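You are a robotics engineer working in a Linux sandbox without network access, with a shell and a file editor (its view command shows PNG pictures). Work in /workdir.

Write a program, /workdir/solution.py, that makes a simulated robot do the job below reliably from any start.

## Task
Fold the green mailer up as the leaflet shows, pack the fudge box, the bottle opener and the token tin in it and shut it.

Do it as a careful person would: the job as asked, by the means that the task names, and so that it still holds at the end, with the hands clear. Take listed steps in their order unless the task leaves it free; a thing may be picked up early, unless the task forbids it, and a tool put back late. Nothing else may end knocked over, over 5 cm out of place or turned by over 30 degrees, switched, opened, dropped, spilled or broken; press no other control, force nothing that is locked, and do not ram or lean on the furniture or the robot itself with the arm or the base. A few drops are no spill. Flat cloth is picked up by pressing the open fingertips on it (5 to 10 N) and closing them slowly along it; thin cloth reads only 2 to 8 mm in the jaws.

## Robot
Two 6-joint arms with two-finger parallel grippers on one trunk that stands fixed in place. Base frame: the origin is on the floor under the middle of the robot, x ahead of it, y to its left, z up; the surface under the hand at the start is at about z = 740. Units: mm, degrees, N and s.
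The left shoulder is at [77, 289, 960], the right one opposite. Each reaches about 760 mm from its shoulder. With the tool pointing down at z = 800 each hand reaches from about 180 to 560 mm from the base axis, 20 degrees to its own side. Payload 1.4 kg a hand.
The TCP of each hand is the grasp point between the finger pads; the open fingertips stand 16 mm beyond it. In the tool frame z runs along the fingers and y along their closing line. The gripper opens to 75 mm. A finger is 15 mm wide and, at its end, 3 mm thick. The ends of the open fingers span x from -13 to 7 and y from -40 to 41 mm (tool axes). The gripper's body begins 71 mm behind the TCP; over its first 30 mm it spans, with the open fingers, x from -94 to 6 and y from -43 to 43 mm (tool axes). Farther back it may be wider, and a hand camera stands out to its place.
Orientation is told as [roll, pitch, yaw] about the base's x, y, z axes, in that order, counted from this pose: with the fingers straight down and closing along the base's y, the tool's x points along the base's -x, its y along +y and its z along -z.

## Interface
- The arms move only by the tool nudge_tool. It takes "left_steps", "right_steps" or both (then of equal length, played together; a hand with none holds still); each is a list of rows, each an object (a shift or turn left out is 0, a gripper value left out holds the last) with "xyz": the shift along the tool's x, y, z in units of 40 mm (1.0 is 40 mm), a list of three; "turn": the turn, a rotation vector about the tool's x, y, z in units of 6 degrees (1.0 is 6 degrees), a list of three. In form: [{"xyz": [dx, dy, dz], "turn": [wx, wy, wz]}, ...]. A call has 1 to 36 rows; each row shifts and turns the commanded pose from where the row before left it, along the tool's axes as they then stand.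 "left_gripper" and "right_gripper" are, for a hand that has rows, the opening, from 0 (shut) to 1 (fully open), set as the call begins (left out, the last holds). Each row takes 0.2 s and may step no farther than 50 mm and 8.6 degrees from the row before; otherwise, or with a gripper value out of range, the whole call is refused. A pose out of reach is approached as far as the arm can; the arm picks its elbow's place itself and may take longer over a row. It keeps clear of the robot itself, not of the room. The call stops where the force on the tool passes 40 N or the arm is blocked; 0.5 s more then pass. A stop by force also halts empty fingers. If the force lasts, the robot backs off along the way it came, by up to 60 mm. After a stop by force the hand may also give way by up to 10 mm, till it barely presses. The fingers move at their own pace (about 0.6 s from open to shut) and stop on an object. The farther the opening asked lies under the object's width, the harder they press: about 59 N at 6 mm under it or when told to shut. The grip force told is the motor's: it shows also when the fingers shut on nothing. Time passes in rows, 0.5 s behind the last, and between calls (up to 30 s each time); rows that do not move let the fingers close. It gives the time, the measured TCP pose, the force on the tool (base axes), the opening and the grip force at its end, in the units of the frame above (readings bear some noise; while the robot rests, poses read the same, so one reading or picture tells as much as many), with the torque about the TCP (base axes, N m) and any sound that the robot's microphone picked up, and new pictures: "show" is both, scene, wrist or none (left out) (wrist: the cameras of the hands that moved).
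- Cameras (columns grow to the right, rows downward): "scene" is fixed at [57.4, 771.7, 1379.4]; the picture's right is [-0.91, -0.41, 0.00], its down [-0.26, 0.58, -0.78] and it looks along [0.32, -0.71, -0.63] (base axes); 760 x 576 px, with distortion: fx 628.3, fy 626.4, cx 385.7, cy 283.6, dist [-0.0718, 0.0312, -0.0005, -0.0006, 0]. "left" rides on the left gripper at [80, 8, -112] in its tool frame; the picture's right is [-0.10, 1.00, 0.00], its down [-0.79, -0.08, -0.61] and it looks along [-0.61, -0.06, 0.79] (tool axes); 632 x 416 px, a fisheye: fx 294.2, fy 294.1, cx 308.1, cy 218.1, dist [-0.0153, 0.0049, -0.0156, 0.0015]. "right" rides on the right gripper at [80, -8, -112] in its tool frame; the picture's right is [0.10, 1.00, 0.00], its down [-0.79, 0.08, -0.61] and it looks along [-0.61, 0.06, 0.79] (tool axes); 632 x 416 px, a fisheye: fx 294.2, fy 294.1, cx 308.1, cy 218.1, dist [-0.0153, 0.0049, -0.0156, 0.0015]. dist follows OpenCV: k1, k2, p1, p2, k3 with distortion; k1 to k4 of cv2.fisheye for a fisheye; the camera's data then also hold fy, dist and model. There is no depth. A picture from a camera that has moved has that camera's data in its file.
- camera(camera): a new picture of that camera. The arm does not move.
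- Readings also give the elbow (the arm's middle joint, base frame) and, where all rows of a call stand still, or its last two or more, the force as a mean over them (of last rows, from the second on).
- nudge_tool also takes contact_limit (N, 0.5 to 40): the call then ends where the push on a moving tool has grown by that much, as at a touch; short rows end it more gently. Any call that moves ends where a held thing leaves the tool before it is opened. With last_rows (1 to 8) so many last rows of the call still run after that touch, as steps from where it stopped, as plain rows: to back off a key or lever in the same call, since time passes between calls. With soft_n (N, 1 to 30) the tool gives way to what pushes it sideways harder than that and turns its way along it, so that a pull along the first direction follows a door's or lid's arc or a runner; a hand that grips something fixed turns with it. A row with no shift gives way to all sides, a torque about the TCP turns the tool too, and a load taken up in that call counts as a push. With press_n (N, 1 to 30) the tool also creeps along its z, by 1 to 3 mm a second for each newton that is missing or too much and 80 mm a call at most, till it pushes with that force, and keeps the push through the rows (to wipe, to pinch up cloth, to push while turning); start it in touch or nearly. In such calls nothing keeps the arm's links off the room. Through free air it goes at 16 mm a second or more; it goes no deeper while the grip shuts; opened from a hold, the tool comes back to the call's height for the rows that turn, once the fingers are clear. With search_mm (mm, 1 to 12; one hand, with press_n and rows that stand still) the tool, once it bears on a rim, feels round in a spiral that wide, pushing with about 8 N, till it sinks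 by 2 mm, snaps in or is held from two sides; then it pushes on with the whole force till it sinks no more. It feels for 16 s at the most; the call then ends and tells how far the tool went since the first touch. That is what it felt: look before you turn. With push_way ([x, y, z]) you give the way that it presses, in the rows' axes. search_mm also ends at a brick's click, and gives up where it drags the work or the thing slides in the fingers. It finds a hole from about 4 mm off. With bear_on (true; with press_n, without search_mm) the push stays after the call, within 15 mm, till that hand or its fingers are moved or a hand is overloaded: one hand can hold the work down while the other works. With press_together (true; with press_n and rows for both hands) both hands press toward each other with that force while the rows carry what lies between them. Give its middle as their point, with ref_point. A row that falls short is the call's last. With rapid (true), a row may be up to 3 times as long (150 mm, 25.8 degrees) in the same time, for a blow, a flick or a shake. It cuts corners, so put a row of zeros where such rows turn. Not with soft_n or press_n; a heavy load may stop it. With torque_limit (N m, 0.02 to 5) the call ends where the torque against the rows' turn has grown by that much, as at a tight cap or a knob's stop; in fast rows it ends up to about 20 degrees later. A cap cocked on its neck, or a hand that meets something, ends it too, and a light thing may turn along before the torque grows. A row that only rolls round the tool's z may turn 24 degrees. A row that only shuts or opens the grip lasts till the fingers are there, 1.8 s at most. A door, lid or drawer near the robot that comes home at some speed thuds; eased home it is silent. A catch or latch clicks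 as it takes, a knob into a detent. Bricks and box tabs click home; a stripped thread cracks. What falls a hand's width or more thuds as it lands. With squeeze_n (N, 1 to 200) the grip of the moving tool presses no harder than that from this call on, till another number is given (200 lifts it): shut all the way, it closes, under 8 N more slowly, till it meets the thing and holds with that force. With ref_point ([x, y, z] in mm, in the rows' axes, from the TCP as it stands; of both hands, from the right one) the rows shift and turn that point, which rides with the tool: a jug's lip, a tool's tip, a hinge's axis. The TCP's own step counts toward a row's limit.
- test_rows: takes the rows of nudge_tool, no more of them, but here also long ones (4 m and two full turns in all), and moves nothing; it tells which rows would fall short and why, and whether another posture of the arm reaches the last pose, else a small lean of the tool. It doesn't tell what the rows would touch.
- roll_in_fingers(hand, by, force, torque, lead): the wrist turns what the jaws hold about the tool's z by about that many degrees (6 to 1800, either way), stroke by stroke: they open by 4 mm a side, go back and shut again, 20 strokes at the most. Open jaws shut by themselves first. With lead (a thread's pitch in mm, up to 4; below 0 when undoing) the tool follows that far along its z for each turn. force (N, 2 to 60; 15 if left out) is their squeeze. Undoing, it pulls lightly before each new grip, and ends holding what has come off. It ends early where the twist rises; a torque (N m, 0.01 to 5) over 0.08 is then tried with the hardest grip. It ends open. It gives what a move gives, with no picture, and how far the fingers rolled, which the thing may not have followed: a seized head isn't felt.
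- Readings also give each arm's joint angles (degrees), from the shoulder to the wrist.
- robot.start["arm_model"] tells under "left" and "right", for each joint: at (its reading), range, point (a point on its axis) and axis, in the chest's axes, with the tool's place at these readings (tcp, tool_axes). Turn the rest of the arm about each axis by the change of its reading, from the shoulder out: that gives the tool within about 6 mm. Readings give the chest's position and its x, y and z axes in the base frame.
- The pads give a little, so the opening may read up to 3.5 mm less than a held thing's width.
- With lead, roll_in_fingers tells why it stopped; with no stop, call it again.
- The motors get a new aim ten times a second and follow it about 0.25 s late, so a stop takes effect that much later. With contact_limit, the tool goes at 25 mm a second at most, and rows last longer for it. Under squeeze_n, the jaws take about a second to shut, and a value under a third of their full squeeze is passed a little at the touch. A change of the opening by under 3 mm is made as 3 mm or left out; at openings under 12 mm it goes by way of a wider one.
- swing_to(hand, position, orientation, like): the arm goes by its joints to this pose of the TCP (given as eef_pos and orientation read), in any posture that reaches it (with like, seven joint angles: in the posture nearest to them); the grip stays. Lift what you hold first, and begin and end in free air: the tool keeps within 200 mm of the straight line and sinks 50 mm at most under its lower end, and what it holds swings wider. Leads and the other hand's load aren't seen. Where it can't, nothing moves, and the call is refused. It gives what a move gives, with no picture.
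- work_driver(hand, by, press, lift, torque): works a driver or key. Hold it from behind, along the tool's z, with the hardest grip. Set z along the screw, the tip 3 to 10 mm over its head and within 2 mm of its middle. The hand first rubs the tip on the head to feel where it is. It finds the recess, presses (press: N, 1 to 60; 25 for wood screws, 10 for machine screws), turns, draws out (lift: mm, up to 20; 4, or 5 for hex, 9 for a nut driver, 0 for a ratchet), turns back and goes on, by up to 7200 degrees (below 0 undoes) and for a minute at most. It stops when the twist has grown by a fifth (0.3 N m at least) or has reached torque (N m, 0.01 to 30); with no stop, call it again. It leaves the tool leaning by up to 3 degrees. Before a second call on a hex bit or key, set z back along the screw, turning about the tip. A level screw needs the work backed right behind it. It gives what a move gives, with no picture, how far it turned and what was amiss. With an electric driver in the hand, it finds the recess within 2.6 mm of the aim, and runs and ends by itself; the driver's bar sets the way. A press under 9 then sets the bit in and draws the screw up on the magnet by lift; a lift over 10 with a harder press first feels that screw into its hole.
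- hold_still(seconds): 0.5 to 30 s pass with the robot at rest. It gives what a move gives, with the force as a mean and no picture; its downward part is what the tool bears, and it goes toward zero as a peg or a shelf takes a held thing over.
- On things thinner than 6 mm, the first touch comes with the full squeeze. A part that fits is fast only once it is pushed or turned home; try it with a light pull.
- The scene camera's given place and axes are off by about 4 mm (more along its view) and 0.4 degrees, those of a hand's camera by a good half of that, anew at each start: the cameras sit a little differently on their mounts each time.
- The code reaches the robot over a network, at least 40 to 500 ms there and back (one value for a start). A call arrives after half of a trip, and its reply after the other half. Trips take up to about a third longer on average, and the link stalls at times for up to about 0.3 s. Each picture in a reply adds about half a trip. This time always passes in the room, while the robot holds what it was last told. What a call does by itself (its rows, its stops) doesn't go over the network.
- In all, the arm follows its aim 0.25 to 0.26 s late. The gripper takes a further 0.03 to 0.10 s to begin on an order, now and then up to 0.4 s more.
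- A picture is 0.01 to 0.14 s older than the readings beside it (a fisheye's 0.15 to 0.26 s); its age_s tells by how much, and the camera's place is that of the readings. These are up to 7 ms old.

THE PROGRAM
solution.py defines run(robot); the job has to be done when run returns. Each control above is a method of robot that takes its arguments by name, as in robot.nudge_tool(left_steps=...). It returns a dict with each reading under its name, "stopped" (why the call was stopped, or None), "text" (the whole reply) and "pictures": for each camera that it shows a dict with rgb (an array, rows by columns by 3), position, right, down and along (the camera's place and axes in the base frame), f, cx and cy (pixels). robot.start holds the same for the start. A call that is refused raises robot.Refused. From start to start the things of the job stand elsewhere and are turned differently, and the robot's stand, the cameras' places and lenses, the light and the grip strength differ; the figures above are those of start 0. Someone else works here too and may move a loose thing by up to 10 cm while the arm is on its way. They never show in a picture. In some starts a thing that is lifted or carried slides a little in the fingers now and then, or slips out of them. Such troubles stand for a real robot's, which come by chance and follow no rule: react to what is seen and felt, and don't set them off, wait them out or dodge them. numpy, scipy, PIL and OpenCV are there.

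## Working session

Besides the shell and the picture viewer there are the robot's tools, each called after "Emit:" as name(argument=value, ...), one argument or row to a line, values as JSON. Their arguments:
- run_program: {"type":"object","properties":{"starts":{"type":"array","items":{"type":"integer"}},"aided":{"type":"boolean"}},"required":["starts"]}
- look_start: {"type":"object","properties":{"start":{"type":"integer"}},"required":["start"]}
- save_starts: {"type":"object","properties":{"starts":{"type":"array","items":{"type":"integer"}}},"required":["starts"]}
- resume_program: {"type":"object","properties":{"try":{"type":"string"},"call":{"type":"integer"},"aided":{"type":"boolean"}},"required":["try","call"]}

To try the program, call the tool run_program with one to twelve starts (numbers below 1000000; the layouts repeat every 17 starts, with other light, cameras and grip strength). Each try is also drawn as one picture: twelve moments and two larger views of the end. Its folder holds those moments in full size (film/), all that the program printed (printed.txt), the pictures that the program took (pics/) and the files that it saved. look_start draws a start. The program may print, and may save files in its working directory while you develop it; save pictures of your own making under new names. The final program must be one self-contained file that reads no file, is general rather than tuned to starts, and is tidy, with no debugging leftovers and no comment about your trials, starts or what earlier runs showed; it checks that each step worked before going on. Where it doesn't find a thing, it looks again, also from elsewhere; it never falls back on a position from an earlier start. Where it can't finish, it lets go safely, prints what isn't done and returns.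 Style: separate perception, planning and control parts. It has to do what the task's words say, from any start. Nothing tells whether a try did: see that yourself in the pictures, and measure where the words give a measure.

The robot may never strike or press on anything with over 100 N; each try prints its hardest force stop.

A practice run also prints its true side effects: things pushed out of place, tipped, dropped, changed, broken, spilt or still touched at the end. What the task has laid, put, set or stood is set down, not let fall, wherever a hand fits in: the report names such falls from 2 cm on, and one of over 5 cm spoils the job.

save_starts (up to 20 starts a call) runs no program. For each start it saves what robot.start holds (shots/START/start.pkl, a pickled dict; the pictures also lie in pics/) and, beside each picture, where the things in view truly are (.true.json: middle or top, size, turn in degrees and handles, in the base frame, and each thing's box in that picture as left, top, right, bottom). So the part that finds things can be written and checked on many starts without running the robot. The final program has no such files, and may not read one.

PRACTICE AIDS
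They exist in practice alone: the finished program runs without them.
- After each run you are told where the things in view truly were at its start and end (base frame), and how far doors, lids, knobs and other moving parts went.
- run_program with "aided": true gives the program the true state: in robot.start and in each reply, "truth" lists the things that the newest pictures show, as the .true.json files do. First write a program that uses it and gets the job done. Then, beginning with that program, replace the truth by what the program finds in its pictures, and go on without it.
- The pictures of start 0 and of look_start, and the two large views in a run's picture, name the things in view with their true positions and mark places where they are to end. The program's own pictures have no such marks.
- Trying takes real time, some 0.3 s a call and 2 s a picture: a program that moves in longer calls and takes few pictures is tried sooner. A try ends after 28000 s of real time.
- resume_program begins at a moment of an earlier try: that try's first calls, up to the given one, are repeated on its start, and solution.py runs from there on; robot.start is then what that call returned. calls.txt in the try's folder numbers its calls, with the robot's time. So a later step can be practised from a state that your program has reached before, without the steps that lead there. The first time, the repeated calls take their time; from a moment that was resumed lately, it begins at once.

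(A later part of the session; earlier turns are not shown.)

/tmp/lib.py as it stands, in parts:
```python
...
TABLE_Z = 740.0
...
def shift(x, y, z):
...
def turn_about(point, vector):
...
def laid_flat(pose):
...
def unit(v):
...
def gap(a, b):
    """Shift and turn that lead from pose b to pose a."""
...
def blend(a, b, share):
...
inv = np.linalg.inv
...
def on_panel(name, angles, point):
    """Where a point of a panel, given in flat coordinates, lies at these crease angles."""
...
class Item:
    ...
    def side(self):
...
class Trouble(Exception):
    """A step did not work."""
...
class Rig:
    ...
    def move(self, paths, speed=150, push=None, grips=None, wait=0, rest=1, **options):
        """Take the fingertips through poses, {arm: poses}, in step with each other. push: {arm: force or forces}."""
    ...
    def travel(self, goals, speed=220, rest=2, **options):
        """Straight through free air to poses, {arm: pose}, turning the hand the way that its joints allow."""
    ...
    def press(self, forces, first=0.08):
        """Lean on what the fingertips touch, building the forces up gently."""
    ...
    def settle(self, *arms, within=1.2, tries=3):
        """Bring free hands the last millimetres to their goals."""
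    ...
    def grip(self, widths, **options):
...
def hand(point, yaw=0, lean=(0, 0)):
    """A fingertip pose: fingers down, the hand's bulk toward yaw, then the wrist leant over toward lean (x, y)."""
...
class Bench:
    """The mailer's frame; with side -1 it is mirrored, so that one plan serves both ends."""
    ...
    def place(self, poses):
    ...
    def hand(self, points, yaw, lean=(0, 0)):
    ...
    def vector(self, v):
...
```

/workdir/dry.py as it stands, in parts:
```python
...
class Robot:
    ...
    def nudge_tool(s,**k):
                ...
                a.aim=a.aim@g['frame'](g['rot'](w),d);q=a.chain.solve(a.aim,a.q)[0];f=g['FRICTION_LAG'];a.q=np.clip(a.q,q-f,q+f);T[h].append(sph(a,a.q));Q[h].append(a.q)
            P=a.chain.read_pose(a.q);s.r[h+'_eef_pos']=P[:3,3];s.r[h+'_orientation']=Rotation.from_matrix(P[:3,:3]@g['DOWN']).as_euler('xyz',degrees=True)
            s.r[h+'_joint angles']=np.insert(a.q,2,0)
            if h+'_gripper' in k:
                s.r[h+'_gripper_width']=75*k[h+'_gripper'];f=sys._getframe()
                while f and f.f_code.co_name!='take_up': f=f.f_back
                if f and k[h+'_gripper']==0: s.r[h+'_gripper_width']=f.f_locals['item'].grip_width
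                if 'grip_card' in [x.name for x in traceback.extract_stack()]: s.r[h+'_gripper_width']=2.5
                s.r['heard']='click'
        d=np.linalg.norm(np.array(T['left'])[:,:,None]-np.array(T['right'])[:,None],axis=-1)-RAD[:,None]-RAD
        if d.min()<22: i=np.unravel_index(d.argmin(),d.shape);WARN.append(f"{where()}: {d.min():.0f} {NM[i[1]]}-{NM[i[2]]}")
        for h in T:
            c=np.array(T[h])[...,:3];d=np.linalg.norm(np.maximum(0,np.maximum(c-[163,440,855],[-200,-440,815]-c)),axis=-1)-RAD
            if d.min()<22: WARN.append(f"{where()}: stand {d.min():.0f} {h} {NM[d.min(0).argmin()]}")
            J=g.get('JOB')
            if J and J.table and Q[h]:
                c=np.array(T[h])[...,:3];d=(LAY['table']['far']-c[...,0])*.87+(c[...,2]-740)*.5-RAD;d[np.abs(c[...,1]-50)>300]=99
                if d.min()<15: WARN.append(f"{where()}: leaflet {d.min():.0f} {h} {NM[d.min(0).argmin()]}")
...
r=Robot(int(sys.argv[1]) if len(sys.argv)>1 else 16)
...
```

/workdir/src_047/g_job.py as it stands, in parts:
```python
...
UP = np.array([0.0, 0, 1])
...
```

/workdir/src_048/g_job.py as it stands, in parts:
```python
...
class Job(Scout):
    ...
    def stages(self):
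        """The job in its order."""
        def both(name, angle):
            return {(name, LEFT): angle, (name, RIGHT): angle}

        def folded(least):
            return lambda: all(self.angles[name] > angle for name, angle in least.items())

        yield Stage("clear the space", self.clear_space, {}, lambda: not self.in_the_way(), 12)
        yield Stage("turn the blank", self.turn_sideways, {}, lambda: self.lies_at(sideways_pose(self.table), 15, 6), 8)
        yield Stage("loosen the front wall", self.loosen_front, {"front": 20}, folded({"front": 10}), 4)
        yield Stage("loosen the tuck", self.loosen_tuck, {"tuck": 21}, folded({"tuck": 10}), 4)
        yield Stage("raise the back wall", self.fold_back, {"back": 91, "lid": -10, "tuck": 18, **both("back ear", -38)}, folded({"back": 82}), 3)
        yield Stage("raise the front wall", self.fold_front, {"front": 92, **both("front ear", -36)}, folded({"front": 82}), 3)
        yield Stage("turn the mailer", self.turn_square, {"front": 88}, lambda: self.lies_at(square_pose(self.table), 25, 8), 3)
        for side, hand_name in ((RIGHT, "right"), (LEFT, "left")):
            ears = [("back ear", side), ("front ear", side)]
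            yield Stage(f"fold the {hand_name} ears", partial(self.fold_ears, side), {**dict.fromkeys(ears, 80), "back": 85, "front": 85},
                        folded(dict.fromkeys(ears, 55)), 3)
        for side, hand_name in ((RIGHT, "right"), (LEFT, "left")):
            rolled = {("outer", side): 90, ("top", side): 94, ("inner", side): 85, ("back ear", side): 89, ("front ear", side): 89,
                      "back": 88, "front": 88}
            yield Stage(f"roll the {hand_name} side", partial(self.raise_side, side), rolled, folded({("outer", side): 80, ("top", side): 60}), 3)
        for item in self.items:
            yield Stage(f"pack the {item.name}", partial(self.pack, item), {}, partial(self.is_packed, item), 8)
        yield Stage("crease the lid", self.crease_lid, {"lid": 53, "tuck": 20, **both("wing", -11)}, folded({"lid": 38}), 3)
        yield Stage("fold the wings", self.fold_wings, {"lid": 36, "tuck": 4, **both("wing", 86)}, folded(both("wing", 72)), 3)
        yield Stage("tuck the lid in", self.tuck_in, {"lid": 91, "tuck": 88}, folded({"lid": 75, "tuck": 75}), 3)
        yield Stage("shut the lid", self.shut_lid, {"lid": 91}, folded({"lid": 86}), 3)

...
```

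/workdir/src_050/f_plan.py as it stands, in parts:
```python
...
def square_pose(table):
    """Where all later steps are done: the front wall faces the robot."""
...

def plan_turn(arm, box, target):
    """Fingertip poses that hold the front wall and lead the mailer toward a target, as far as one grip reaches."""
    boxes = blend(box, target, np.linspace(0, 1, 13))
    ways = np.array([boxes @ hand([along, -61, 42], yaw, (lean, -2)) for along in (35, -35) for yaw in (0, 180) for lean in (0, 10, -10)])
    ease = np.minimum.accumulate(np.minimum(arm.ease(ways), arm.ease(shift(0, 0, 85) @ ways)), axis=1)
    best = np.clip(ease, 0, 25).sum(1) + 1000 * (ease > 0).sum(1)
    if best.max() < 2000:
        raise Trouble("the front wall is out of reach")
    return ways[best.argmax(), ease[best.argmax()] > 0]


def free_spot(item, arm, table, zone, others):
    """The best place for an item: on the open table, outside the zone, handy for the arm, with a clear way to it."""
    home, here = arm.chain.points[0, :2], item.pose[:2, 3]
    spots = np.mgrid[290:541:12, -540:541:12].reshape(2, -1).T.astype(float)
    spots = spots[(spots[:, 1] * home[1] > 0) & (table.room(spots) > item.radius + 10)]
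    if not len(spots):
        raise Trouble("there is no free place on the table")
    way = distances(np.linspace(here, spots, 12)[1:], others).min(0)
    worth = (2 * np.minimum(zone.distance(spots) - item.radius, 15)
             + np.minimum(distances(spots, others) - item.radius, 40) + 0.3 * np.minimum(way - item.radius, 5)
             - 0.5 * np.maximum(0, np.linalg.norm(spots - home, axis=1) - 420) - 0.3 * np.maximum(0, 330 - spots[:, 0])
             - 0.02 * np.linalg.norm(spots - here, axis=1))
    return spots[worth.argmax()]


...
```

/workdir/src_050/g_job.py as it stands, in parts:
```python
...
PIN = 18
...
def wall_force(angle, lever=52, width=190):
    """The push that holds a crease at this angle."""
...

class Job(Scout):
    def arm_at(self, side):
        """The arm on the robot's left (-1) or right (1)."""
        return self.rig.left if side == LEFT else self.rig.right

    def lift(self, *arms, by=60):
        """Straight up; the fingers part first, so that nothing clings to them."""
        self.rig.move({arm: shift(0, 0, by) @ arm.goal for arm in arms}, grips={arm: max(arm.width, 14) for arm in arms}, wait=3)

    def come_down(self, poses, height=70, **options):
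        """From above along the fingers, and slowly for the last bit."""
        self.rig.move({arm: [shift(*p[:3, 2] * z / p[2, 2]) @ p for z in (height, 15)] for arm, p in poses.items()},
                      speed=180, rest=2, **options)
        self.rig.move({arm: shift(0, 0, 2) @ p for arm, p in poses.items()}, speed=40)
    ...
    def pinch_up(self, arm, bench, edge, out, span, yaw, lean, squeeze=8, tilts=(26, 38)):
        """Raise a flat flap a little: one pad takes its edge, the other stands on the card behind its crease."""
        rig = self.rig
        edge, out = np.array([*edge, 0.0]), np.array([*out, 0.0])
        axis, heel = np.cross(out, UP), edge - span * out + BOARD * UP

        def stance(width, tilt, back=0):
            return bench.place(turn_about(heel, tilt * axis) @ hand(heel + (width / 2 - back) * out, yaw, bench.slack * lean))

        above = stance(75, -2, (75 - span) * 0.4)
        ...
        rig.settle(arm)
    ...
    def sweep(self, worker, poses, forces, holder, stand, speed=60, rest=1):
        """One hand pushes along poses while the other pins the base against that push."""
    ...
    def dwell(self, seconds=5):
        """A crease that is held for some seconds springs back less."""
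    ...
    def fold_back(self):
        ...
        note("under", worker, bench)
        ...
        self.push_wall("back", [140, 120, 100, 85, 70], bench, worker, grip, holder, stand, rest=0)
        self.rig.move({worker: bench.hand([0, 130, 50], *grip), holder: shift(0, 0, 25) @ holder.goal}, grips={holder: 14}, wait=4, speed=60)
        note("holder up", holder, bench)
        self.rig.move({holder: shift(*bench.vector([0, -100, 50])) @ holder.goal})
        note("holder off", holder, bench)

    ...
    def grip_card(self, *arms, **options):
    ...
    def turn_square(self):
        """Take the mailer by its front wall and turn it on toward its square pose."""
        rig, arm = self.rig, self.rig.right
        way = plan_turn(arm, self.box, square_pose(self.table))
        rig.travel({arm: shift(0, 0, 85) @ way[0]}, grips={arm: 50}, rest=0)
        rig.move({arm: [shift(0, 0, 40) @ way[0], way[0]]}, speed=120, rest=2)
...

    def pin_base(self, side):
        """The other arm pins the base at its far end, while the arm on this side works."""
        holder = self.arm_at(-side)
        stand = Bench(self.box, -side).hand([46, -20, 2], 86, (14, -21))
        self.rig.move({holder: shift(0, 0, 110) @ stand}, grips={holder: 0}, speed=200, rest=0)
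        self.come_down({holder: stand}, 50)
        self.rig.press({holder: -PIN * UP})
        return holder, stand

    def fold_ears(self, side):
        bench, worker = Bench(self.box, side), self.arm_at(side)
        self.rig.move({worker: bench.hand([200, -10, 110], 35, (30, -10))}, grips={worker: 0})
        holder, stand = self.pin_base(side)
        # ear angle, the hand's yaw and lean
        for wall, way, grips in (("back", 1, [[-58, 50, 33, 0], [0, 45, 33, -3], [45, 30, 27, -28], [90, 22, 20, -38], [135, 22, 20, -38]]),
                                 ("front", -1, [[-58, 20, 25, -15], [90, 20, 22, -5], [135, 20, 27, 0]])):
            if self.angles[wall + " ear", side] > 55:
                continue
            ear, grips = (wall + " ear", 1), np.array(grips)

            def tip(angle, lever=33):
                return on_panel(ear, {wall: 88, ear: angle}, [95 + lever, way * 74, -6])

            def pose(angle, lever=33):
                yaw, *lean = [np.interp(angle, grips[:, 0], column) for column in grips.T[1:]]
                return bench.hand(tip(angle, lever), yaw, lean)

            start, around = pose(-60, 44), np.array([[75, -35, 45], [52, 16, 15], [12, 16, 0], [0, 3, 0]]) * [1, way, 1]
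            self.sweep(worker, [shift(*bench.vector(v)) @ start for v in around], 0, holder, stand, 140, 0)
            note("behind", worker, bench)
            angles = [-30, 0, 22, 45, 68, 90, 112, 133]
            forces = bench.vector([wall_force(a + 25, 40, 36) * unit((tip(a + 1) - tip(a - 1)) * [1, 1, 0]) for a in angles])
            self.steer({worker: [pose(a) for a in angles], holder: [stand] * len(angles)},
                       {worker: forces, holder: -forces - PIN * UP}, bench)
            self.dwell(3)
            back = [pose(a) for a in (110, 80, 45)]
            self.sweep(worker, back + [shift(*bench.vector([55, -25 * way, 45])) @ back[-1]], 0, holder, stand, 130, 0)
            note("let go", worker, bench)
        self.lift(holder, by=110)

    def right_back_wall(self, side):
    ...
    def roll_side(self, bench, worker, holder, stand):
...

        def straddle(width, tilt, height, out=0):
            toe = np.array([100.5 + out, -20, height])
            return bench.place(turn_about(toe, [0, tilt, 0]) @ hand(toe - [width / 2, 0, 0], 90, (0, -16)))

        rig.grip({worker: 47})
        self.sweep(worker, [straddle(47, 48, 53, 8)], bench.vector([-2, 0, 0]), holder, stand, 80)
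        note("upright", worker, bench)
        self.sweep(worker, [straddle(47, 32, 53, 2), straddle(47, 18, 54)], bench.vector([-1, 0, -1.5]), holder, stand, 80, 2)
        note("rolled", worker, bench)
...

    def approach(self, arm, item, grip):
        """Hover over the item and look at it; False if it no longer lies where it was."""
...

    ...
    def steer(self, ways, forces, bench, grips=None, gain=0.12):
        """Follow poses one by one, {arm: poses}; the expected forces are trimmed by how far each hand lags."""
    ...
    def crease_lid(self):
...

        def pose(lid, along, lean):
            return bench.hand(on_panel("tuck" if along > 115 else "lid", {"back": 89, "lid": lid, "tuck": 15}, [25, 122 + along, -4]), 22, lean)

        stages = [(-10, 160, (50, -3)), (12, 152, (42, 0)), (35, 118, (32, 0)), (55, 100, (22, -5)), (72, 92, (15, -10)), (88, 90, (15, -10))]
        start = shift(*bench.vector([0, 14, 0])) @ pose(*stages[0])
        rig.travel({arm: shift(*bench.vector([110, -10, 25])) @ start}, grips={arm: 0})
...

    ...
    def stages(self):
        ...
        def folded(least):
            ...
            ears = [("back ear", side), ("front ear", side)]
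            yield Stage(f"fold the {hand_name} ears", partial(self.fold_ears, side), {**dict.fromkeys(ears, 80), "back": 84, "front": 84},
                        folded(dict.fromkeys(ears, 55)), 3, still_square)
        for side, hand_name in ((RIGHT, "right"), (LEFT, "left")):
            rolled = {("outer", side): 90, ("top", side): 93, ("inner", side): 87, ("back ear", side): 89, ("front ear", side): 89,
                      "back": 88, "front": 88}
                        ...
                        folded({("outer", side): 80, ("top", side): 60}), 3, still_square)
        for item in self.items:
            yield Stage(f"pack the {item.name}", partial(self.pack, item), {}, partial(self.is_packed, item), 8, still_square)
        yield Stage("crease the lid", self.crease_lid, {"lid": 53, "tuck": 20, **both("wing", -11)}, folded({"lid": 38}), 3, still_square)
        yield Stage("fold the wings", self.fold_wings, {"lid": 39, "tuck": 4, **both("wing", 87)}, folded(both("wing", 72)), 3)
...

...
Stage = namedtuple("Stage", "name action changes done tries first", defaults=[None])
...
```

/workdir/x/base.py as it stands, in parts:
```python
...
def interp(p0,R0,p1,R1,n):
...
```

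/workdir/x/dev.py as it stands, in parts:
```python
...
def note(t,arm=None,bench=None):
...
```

```bash
cd /workdir && cat ed.py
cat > /tmp/e.py <<'E'
import re
p='/workdir/src/g_job.py';s=open(p).read()
def rep(a,b):
    global s
    assert s.count(a)==1,(s.count(a),a);s=s.replace(a,b)
def between(a,b,new):
    global s
    i=s.index(a);j=s.index(b,i);s=s[:i]+new+s[j:]
rep('''class Job(Scout):
''','''class Job(Scout):
    def __init__(self, rig):
        super().__init__(rig)
        self.locked = set()   # the sides whose tabs were heard to lock

''')
rep('''holder: shift(0, 0, 25) @ holder.goal}, grips={holder: 14}, wait=4, speed=60)''','''holder: holder.goal @ shift(0, 0, -45)}, grips={holder: 14}, wait=4, speed=60)''')
rep('''shift(*bench.vector([0, -100, 50])) @ holder.goal})''','''shift(*bench.vector([0, -65, 50])) @ holder.goal})''')
rep('''        rig, arm = self.rig, self.rig.right
        way = plan_turn(arm, self.box, square_pose(self.table))
''','''        rig = self.rig
        arm, way = plan_turn([rig.right, rig.left], self.box, square_pose(self.table))
''')
between('    def pin_base(','    def approach(','''    def pin_base(self, side):
        """The other arm pins the mailer at its far end, while the arm on this side works."""
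        holder, far = self.arm_at(-side), Bench(self.box, -side)
        stand = far.hand([93.5, -15, 65], 90, (8, -16)) if -side in self.locked else far.hand([52, -20, 2], 86, (18, -21))
        above = shift(0, 0, TABLE_Z + 112 - stand[2, 3]) @ stand
        self.rig.move({holder: above}, grips={holder: 0}, speed=200, rest=0)
        self.come_down({holder: stand}, 40)
        self.rig.press({holder: -PIN * UP})
        note("pinned", holder, far)
        return holder, stand

    def fold_ears(self, side):
        bench, worker = Bench(self.box, side), self.arm_at(side)
        self.rig.move({worker: bench.hand([200, -10, 110], 35, (30, -10))}, grips={worker: 0})
        holder, stand = self.pin_base(side)
        # ear angle, the hand's yaw and lean
        back_grips = [[-58, 62, 41, 0], [0, 55, 42, -8], [22, 45, 39, -20], [45, 35, 32, -30], [90, 22, 21, -40], [147, 20, 20, -40]]
        front_grips = [[-58, 20, 25, -15], [90, 20, 22, -5], [140, 20, 27, 0]]
        for wall, way, grips in (("back", 1, np.array(back_grips)), ("front", -1, np.array(front_grips))):
            if self.angles[wall + " ear", side] > 70:
                continue
            ear = wall + " ear", 1

            def tip(angle, lever=33):
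                return on_panel(ear, {wall: 88, ear: angle}, [95 + lever, way * 74, -6])

            def pose(angle, lever=33):
                yaw, *lean = [np.interp(angle, grips[:, 0], column) for column in grips.T[1:]]
                return bench.hand(tip(angle, lever), yaw, lean)

            start, around = pose(-60, 44), np.array([[75, -35, 45], [55, 18, 15], [12, 18, 0], [0, 3, 0]]) * [1, way, 1]
            for part in (around[:2], around[2:]):
                self.sweep(worker, [shift(*bench.vector(v)) @ start for v in part], 0, holder, stand, 140, 0)
            note("behind", worker, bench)
            angles = [-30, 0, 22, 45, 68, 90, 110, 127, grips[-1, 0]]
            forces = bench.vector([wall_force(a + 25, 40, 36) * unit((tip(a + 1) - tip(a - 1)) * [1, 1, 0]) for a in angles])
            self.steer({worker: [pose(a) for a in angles], holder: [stand] * len(angles)},
                       {worker: forces, holder: -forces - PIN * UP}, bench)
            self.dwell(3)
            back = [pose(a) for a in (120, 85, 48)]
            self.sweep(worker, back + [shift(*bench.vector([55, -25 * way, 45])) @ back[-1]], 0, holder, stand, 130, 0)
            note("let go", worker, bench)
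        self.lift(holder, by=110)

    def right_walls(self, side, walls):
        """Pinch an ear and draw it down to the floor and a little up again; that stands its wall upright."""
        rig, arm, bench = self.rig, self.arm_at(side), Bench(self.box, side)
        holder, _ = self.pin_base(side)
        for wall in walls:
            inward = np.array([1, -1 if wall == "back" else 1, 1])
            hold = bench.hand([96, -29, 42] * inward, 90, (0, -46 if wall == "back" else -20))
            rig.travel({arm: shift(*bench.vector([30, 0, 0])) @ hold @ shift(0, 0, -90)}, grips={arm: 40}, rest=0)
            self.come_down({arm: hold}, 45)
            self.grip_card(arm, squeeze_n=8)
            note("ear held", arm, bench)
            rig.move({arm: shift(*bench.vector([-1, 7, -5.5] * inward)) @ hold}, push={arm: bench.vector([0, 1.5, -3] * inward)}, speed=30)
            rig.press({arm: bench.vector([0, 3, -8] * inward)}, 0.6)
            note("ear down", arm, bench)
            rig.move({arm: shift(*bench.vector([0, -2.2, 1.6] * inward)) @ arm.pose}, rest=2)
            rig.settle(arm)
            note("ear up", arm, bench)
            rig.move({arm: [arm.goal @ shift(0, 0, -z) for z in (20, 75)]}, grips={arm: 36}, wait=4, squeeze_n=200)
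            note("ear free", arm, bench)
        self.lift(holder, by=110)

    def raise_side(self, side):
        """Tip the mailer by its front wall, so that a finger gets under the flat side, and lift that side."""
        rig, worker, holder = self.rig, self.arm_at(side), self.arm_at(-side)
        outer, top, inner = (("outer", 1), ("top", 1), ("inner", 1))
        bench, far, lean = Bench(self.box, side), Bench(self.box, -side), (48, -8)
        hold = hand([35, -61, 44], 180, (8, -2))
        rig.travel({holder: far.place(shift(0, 0, 75) @ hold), worker: bench.hand([255, -15, 110], 90, lean)},
                   grips={holder: 45, worker: 0}, rest=0)
        rig.move({holder: [far.place(shift(0, 0, z) @ hold) for z in (40, 0)],
                  worker: bench.hand([[255, -15, z] for z in (60, 25)], 90, lean)}, rest=2)
        self.grip_card(holder)
        in_hand = inv(holder.pose) @ self.box
        rig.move({holder: far.place(turn_about([98, 0, 0], [0, 8, 0]) @ hold)}, push={holder: 1.0 * UP}, speed=60)
        note("tipped", holder, far)
        rig.move({worker: bench.hand([[245, -15, 9], [216, -15, 9]], 90, lean)}, speed=60)
        note("under", worker, bench)
        rig.move({holder: far.place(hold)}, speed=60)
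        self.box = laid_flat(holder.pose @ in_hand)
        bench = Bench(self.box, side)
        rig.grip({holder: 30})
        note("down", holder, far)
        self.lift(holder, by=50)
        holder, stand = self.pin_base(side)
        tips = [on_panel(inner, {outer: 45 * t, top: 17 * t, inner: 15 * t}, [228.7, -15, -3.2])
                - 13 * unit([0.6, 0, 1]) for t in np.linspace(0.25, 1, 5)]
        self.sweep(worker, bench.hand(tips + [[125, -15, 75]], 90, lean), bench.vector([-1, 0, 0.5]), holder, stand, 70)
        note("raised", worker, bench)
        rig.grip({worker: 47})
        return holder, stand

    def reach_around_side(self, side):
        """Take a side that is half rolled between the open fingers."""
        worker, bench = self.arm_at(side), Bench(self.box, side)
        self.rig.travel({worker: bench.place(straddle(47, 48, 100, 85))}, grips={worker: 47})
        holder, stand = self.pin_base(side)
        self.sweep(worker, bench.place([straddle(47, 48, *spot) for spot in ((55, 75), (37, 52), (45, 25))]), 0, holder, stand, 80)
        note("around", worker, bench)
        return holder, stand

    def roll_over(self, bench, worker, holder, stand):
        """The open fingers stand the outer wall up and roll the rest over it."""
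        def go(stages, push, speed):
            self.sweep(worker, bench.place([straddle(47, *stage) for stage in stages]), bench.vector(push), holder, stand, speed, 2)
            note(f"rolling {push[0]:.1f}", worker, bench)

        go([(48, 53, 8)], [-2, 0, 0], 80)
        go([(32, 53, 2), (18, 54)], [-1, 0, -1.5], 80)
        push = np.array([-1, 0, -2.0])
        for stage in ((12, 52), (5, 44), (0, 33)):
            push[0] += 0.25 * (gap(worker.goal, worker.pose)[:3] @ bench.vector([1, 0, 0]))
            go([stage], push, 60)
            push += [-0.7, 0, -0.7]
        self.rig.move({worker: bench.place(straddle(28, -3, 20))}, push={worker: bench.vector([-2, 0, -4])}, speed=40, grips={worker: 28})
        note("near", worker, bench)

    def lock_tabs(self, side):
        """Squeeze the double wall and draw it down till its tabs click; then press its top home."""
        rig, worker, bench, clicks = self.rig, self.arm_at(side), Bench(self.box, side), self.rig.clicks

        def go(tilt, height, push=(0, 0, 0), **options):
            rig.move({worker: bench.place(straddle(11, tilt, height))}, push={worker: bench.vector(push)}, **options)

        for force in (18, 23, 23):
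            go(0, 25, (-1, 0, 0), speed=30, grips={worker: 0}, rest=3)
            note("shut", worker, bench)
            if not 6 < worker.width < 12:
                raise Trouble("the side wall is not between the fingers")
            bench = Bench(bench.frame @ shift(bench.tip(worker)[0] - 95, 0, 0) @ np.diag([side, 1, 1, 1]), side)
            try:
                go(-5, 23, -8 * UP, speed=30, grips={worker: 0}, squeeze_n=force - 2)
                note("tilt", worker, bench)
                go(-3, 15, -force * UP, speed=15)
                note("dragged", worker, bench)
                rig.move({worker: worker.pose}, rest=0)
            finally:
                if rig.clicks > clicks:
                    self.locked.add(side)
            go(0, 27, grips={worker: 45 if side in self.locked else 15}, wait=2, rest=0, squeeze_n=200)
            note("open", worker, bench)
            if side in self.locked:
                break
        go(3, 82, grips={worker: 45})
        if side in self.locked:
            self.come_down({worker: bench.hand([92, -15, 65], 90, (0, -16))}, 17, grips={worker: 0})
            rig.press({worker: -16 * UP})
            note("pressed", worker, bench)

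    def roll_side(self, side):
        half_rolled = self.angles["outer", side] > 30
        if -side not in self.locked:
            self.right_walls(-side, ["back", "front"] if half_rolled else ["back"])
        holder, stand = self.reach_around_side(side) if half_rolled else self.raise_side(side)
        try:
            self.roll_over(Bench(self.box, side), self.arm_at(side), holder, stand)
            self.lock_tabs(side)
        finally:
            if side in self.locked:
                self.angles.update({("inner", side): 90, ("back ear", side): 89, ("front ear", side): 89})
        self.lift(*self.rig.arms, by=100)

''')
rep('''class Job(Scout):
''','''def straddle(width, tilt, height, out=0):
    """Fingers astride the side wall, with the outer one's tip at this height and this far from the wall."""
    toe = np.array([100.5 + out, -20, height])
    return turn_about(toe, [0, tilt, 0]) @ hand(toe - [width / 2, 0, 0], 90, (0, -16))


class Job(Scout):
''')
rep('''"tuck": 15}, [25, 122 + along, -4])''','''"tuck": 21}, [15, 122 + along, -4])''')
rep('''        stages = [(-10, 160, (50, -3)), (12, 152, (42, 0)), (35, 118, (32, 0)), (55, 100, (22, -5)), (72, 92, (15, -10)), (88, 90, (15, -10))]
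''','''        # lid angle, how far along the lid the fingertip is, lean; a long lever keeps the box from sliding
        stages = [(-12, 160, (50, -3)), (10, 159, (43, 0)), (30, 157, (34, 0)), (48, 152, (26, -3)), (60, 128, (20, -6)),
                  (74, 102, (15, -10)), (88, 95, (15, -10))]
''')
rep('''{**dict.fromkeys(ears, 80), "back": 84, "front": 84},
                        folded(dict.fromkeys(ears, 55)), 3, still_square)''','''{**dict.fromkeys(ears, 84), "back": 83, "front": 83},
                        folded(dict.fromkeys(ears, 70)), 4, still_square)''')
between('''            rolled = {("outer", side): 90''','''        for item in self.items:
            yield''','''            yield Stage(f"roll the {hand_name} side", partial(self.roll_side, side),
                        {("outer", side): 90, ("top", side): 90, "back": 88, "front": 88}, partial(self.is_rolled, side), 4, still_square)
''')
rep('''    def approach(self''','''    def is_rolled(self, side):
        return side in self.locked and self.angles["outer", side] > 80

    def approach(self''')
rep('''folded({"lid": 38}), 3, still_square)''','''folded({"lid": 38}), 3)''')
open(p,'w').write(s)
p='/workdir/src/f_plan.py';s=open(p).read()
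between('def plan_turn(','def free_spot','''def plan_turn(arms, box, target):
    """The first arm that can, and its poses that lead the mailer by the front wall toward a target, as far as one grip reaches."""
    boxes = blend(box, target, np.linspace(0, 1, 13))
    ways = np.array([boxes @ hand([along, -61, 42], yaw, (lean, -2)) for along in (35, -35) for yaw in (0, 180) for lean in (0, 10, -10)])
    for arm in arms:
        ease = np.minimum.accumulate(np.minimum(arm.ease(ways), arm.ease(shift(0, 0, 85) @ ways)), axis=1)
        best = np.clip(ease, 0, 25).sum(1) + 1000 * (ease > 0).sum(1)
        if best.max() >= 2000:
            return arm, ways[best.argmax(), ease[best.argmax()] > 0]
    raise Trouble("the front wall is out of reach")


''')
open(p,'w').write(s)
p='/workdir/dry.py';s=open(p).read()
rep("""                s.r['heard']='click'
""","""                if 'lock_tabs' in [x.name for x in traceback.extract_stack()] and k[h+'_gripper']==0: s.r[h+'_gripper_width']=9
                s.r['heard']='click'
""")
open(p,'w').write(s)
E
python3 /tmp/e.py && ./mk -16 0 99
```

```text
def edit(f,*pairs):
    f='/workdir/'+f;s=open(f).read()
    for a,b in pairs:
        assert s.count(a)==1,(a,s.count(a));s=s.replace(a,b)
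    open(f,'w').write(s)
def cut(f,a,b,new=''):
    f='/workdir/'+f;s=open(f).read();i=s.index(a);j=s.index(b,i) if b else len(s);open(f,'w').write(s[:i]+new+s[j:])
done 832
dry ok 402 calls 833 s
turn_square:move({arm: way}, speed=120, rest=2) => right lid:cam=0 tuck:cam=4 ('wing', -1):cam=1
put_in:move({arm: box @ shift(0, 0, -1) @ place @ grip} => left lid:finger=9 | right lid:finger=8
put_in:move({arm: box @ above @ grip}, grips={arm: arm. => left lid:finger=6 | right lid:finger=7
crease_lid:move({arm: pose(*stage)}, push={arm: -max(0, sta => right tuck:finger=5 | right tuck:finger=0
go:move({arm: [hold(arm, *stage) for stage in stage => left lid:finger=1 tuck:finger=0 ('wing', -1):finger=8 | right lid:finger=1 tuck:finger=0 ('wing', 1):finger=8
fold_wings:move({arm: arm.goal @ shift(0, 0, -36) for arm i => left tuck:finger=0 | right lid:finger=8 tuck:finger=0
tuck_in:move({stop: [shift(*bench.vector([x, 12, 0])) @  => right lid:finger=9
tuck_in:move({stop: stand, worker: by_tip(lid, tuck)}, s => right lid:finger=1
tuck_in:move({worker: [by_tip(a, 10) for a in (lid / 2 + => left tuck:finger=5
tuck_in:move({worker: by_edge(lid, tuck)}, speed=40) => left tuck:finger=9
push_tuck:steer({worker: [hold(*stage[:2]) for stage in st => left tuck:finger=0 | right lid:finger=0 | left tuck:finger=1 | left tuck:finger=4 | left lid:finger=8 tuck:finger=0 | left lid:fin
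tuck_in:move({worker: [by_edge(48, a) for a in (85, 70,  => left tuck:body=0 | right lid:finger=0
tuck_in:move({worker: astride(lid, tuck - 16), stop: ben => right lid:finger=0
tuck_in:move({worker: [shift(0, 0, z) @ worker.goal for  => 20 bodyA-bodyB | left lid:finger=0 tuck:finger=0 | right lid:finger=0 ('wing', 1):finger=9
```

```bash
cd /workdir && ls && wc -l src/*.py solution.py && cat mk
```

```text
cam.py
col0.py
col1.py
col2.py
col3.py
col4.py
dry.py
dryall
ed.py
ev.py
fit0.pkl
fit0.py
fit1.py
fit2.py
fit3.py
fit4.py
hull.py
last
layouts.pkl
lg
lg2
lib0.py
mk
mont.py
mv.py
pics
plan.py
runs
sg
shots
solution.py
src
src_047
src_048
src_050
start0
t1.py
t2.py
t3.py
t4.py
tl.py
top.py
x
   102 src/a_geom.py
    77 src/b_kin.py
    89 src/c_cam.py
    84 src/d_mailer.py
    45 src/d_things.py
   244 src/e_see.py
   283 src/f_ctl.py
   125 src/f_plan.py
   120 src/f_scout.py
   734 src/g_job.py
  2003 solution.py
  3906 total
#!/usr/bin/env python3
"""./mk RUN_startS|-START FIRST LAST [free] [nodry]: stages by number; free = no override by the truth"""
import sys,glob,os,pickle,subprocess
os.chdir('/workdir');run,first,last=sys.argv[1],int(sys.argv[2]),int(sys.argv[3]);frm=None
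if run[0]=='-': start=int(run[1:] or 16)
else:
    r,_,s=run.partition(':');d=glob.glob(f'/workdir/runs/{int(r):03d}_start{s}*')[0];start=int(d.split('start')[1])
    frm=(glob.glob(f'{d}/{first:02d}_*.pkl') or [d+'/99_end.pkl'])[0]
    t=pickle.load(open(frm,'rb'))['t'];C=[l.split() for l in open(d+'/calls.txt') if l.split() and l.split()[0].isdigit()]
    c=min(C,key=lambda c:abs(float(c[1])-t));print('resume',os.path.basename(d),'call',c[0],'t',t,c[1],os.path.basename(frm))
src=''.join(open(f).read() for f in sorted(glob.glob('src/[a-y]_*.py')))
open('/tmp/lib.py','w').write(src+'\ndef log(*a): pass\n')
open('solution.py','w').write(src+open('x/dbg.py').read()+f'FROM={frm!r};FIRST={first!r};LAST={last!r};OVERRIDE={"free" not in sys.argv}\n'+open('x/dev.py').read())
if 'nodry' not in sys.argv: print(subprocess.run(['python3','dry.py',str(start%17)],capture_output=True,text=True,stdin=subprocess.DEVNULL,).stdout[-4500:])
```

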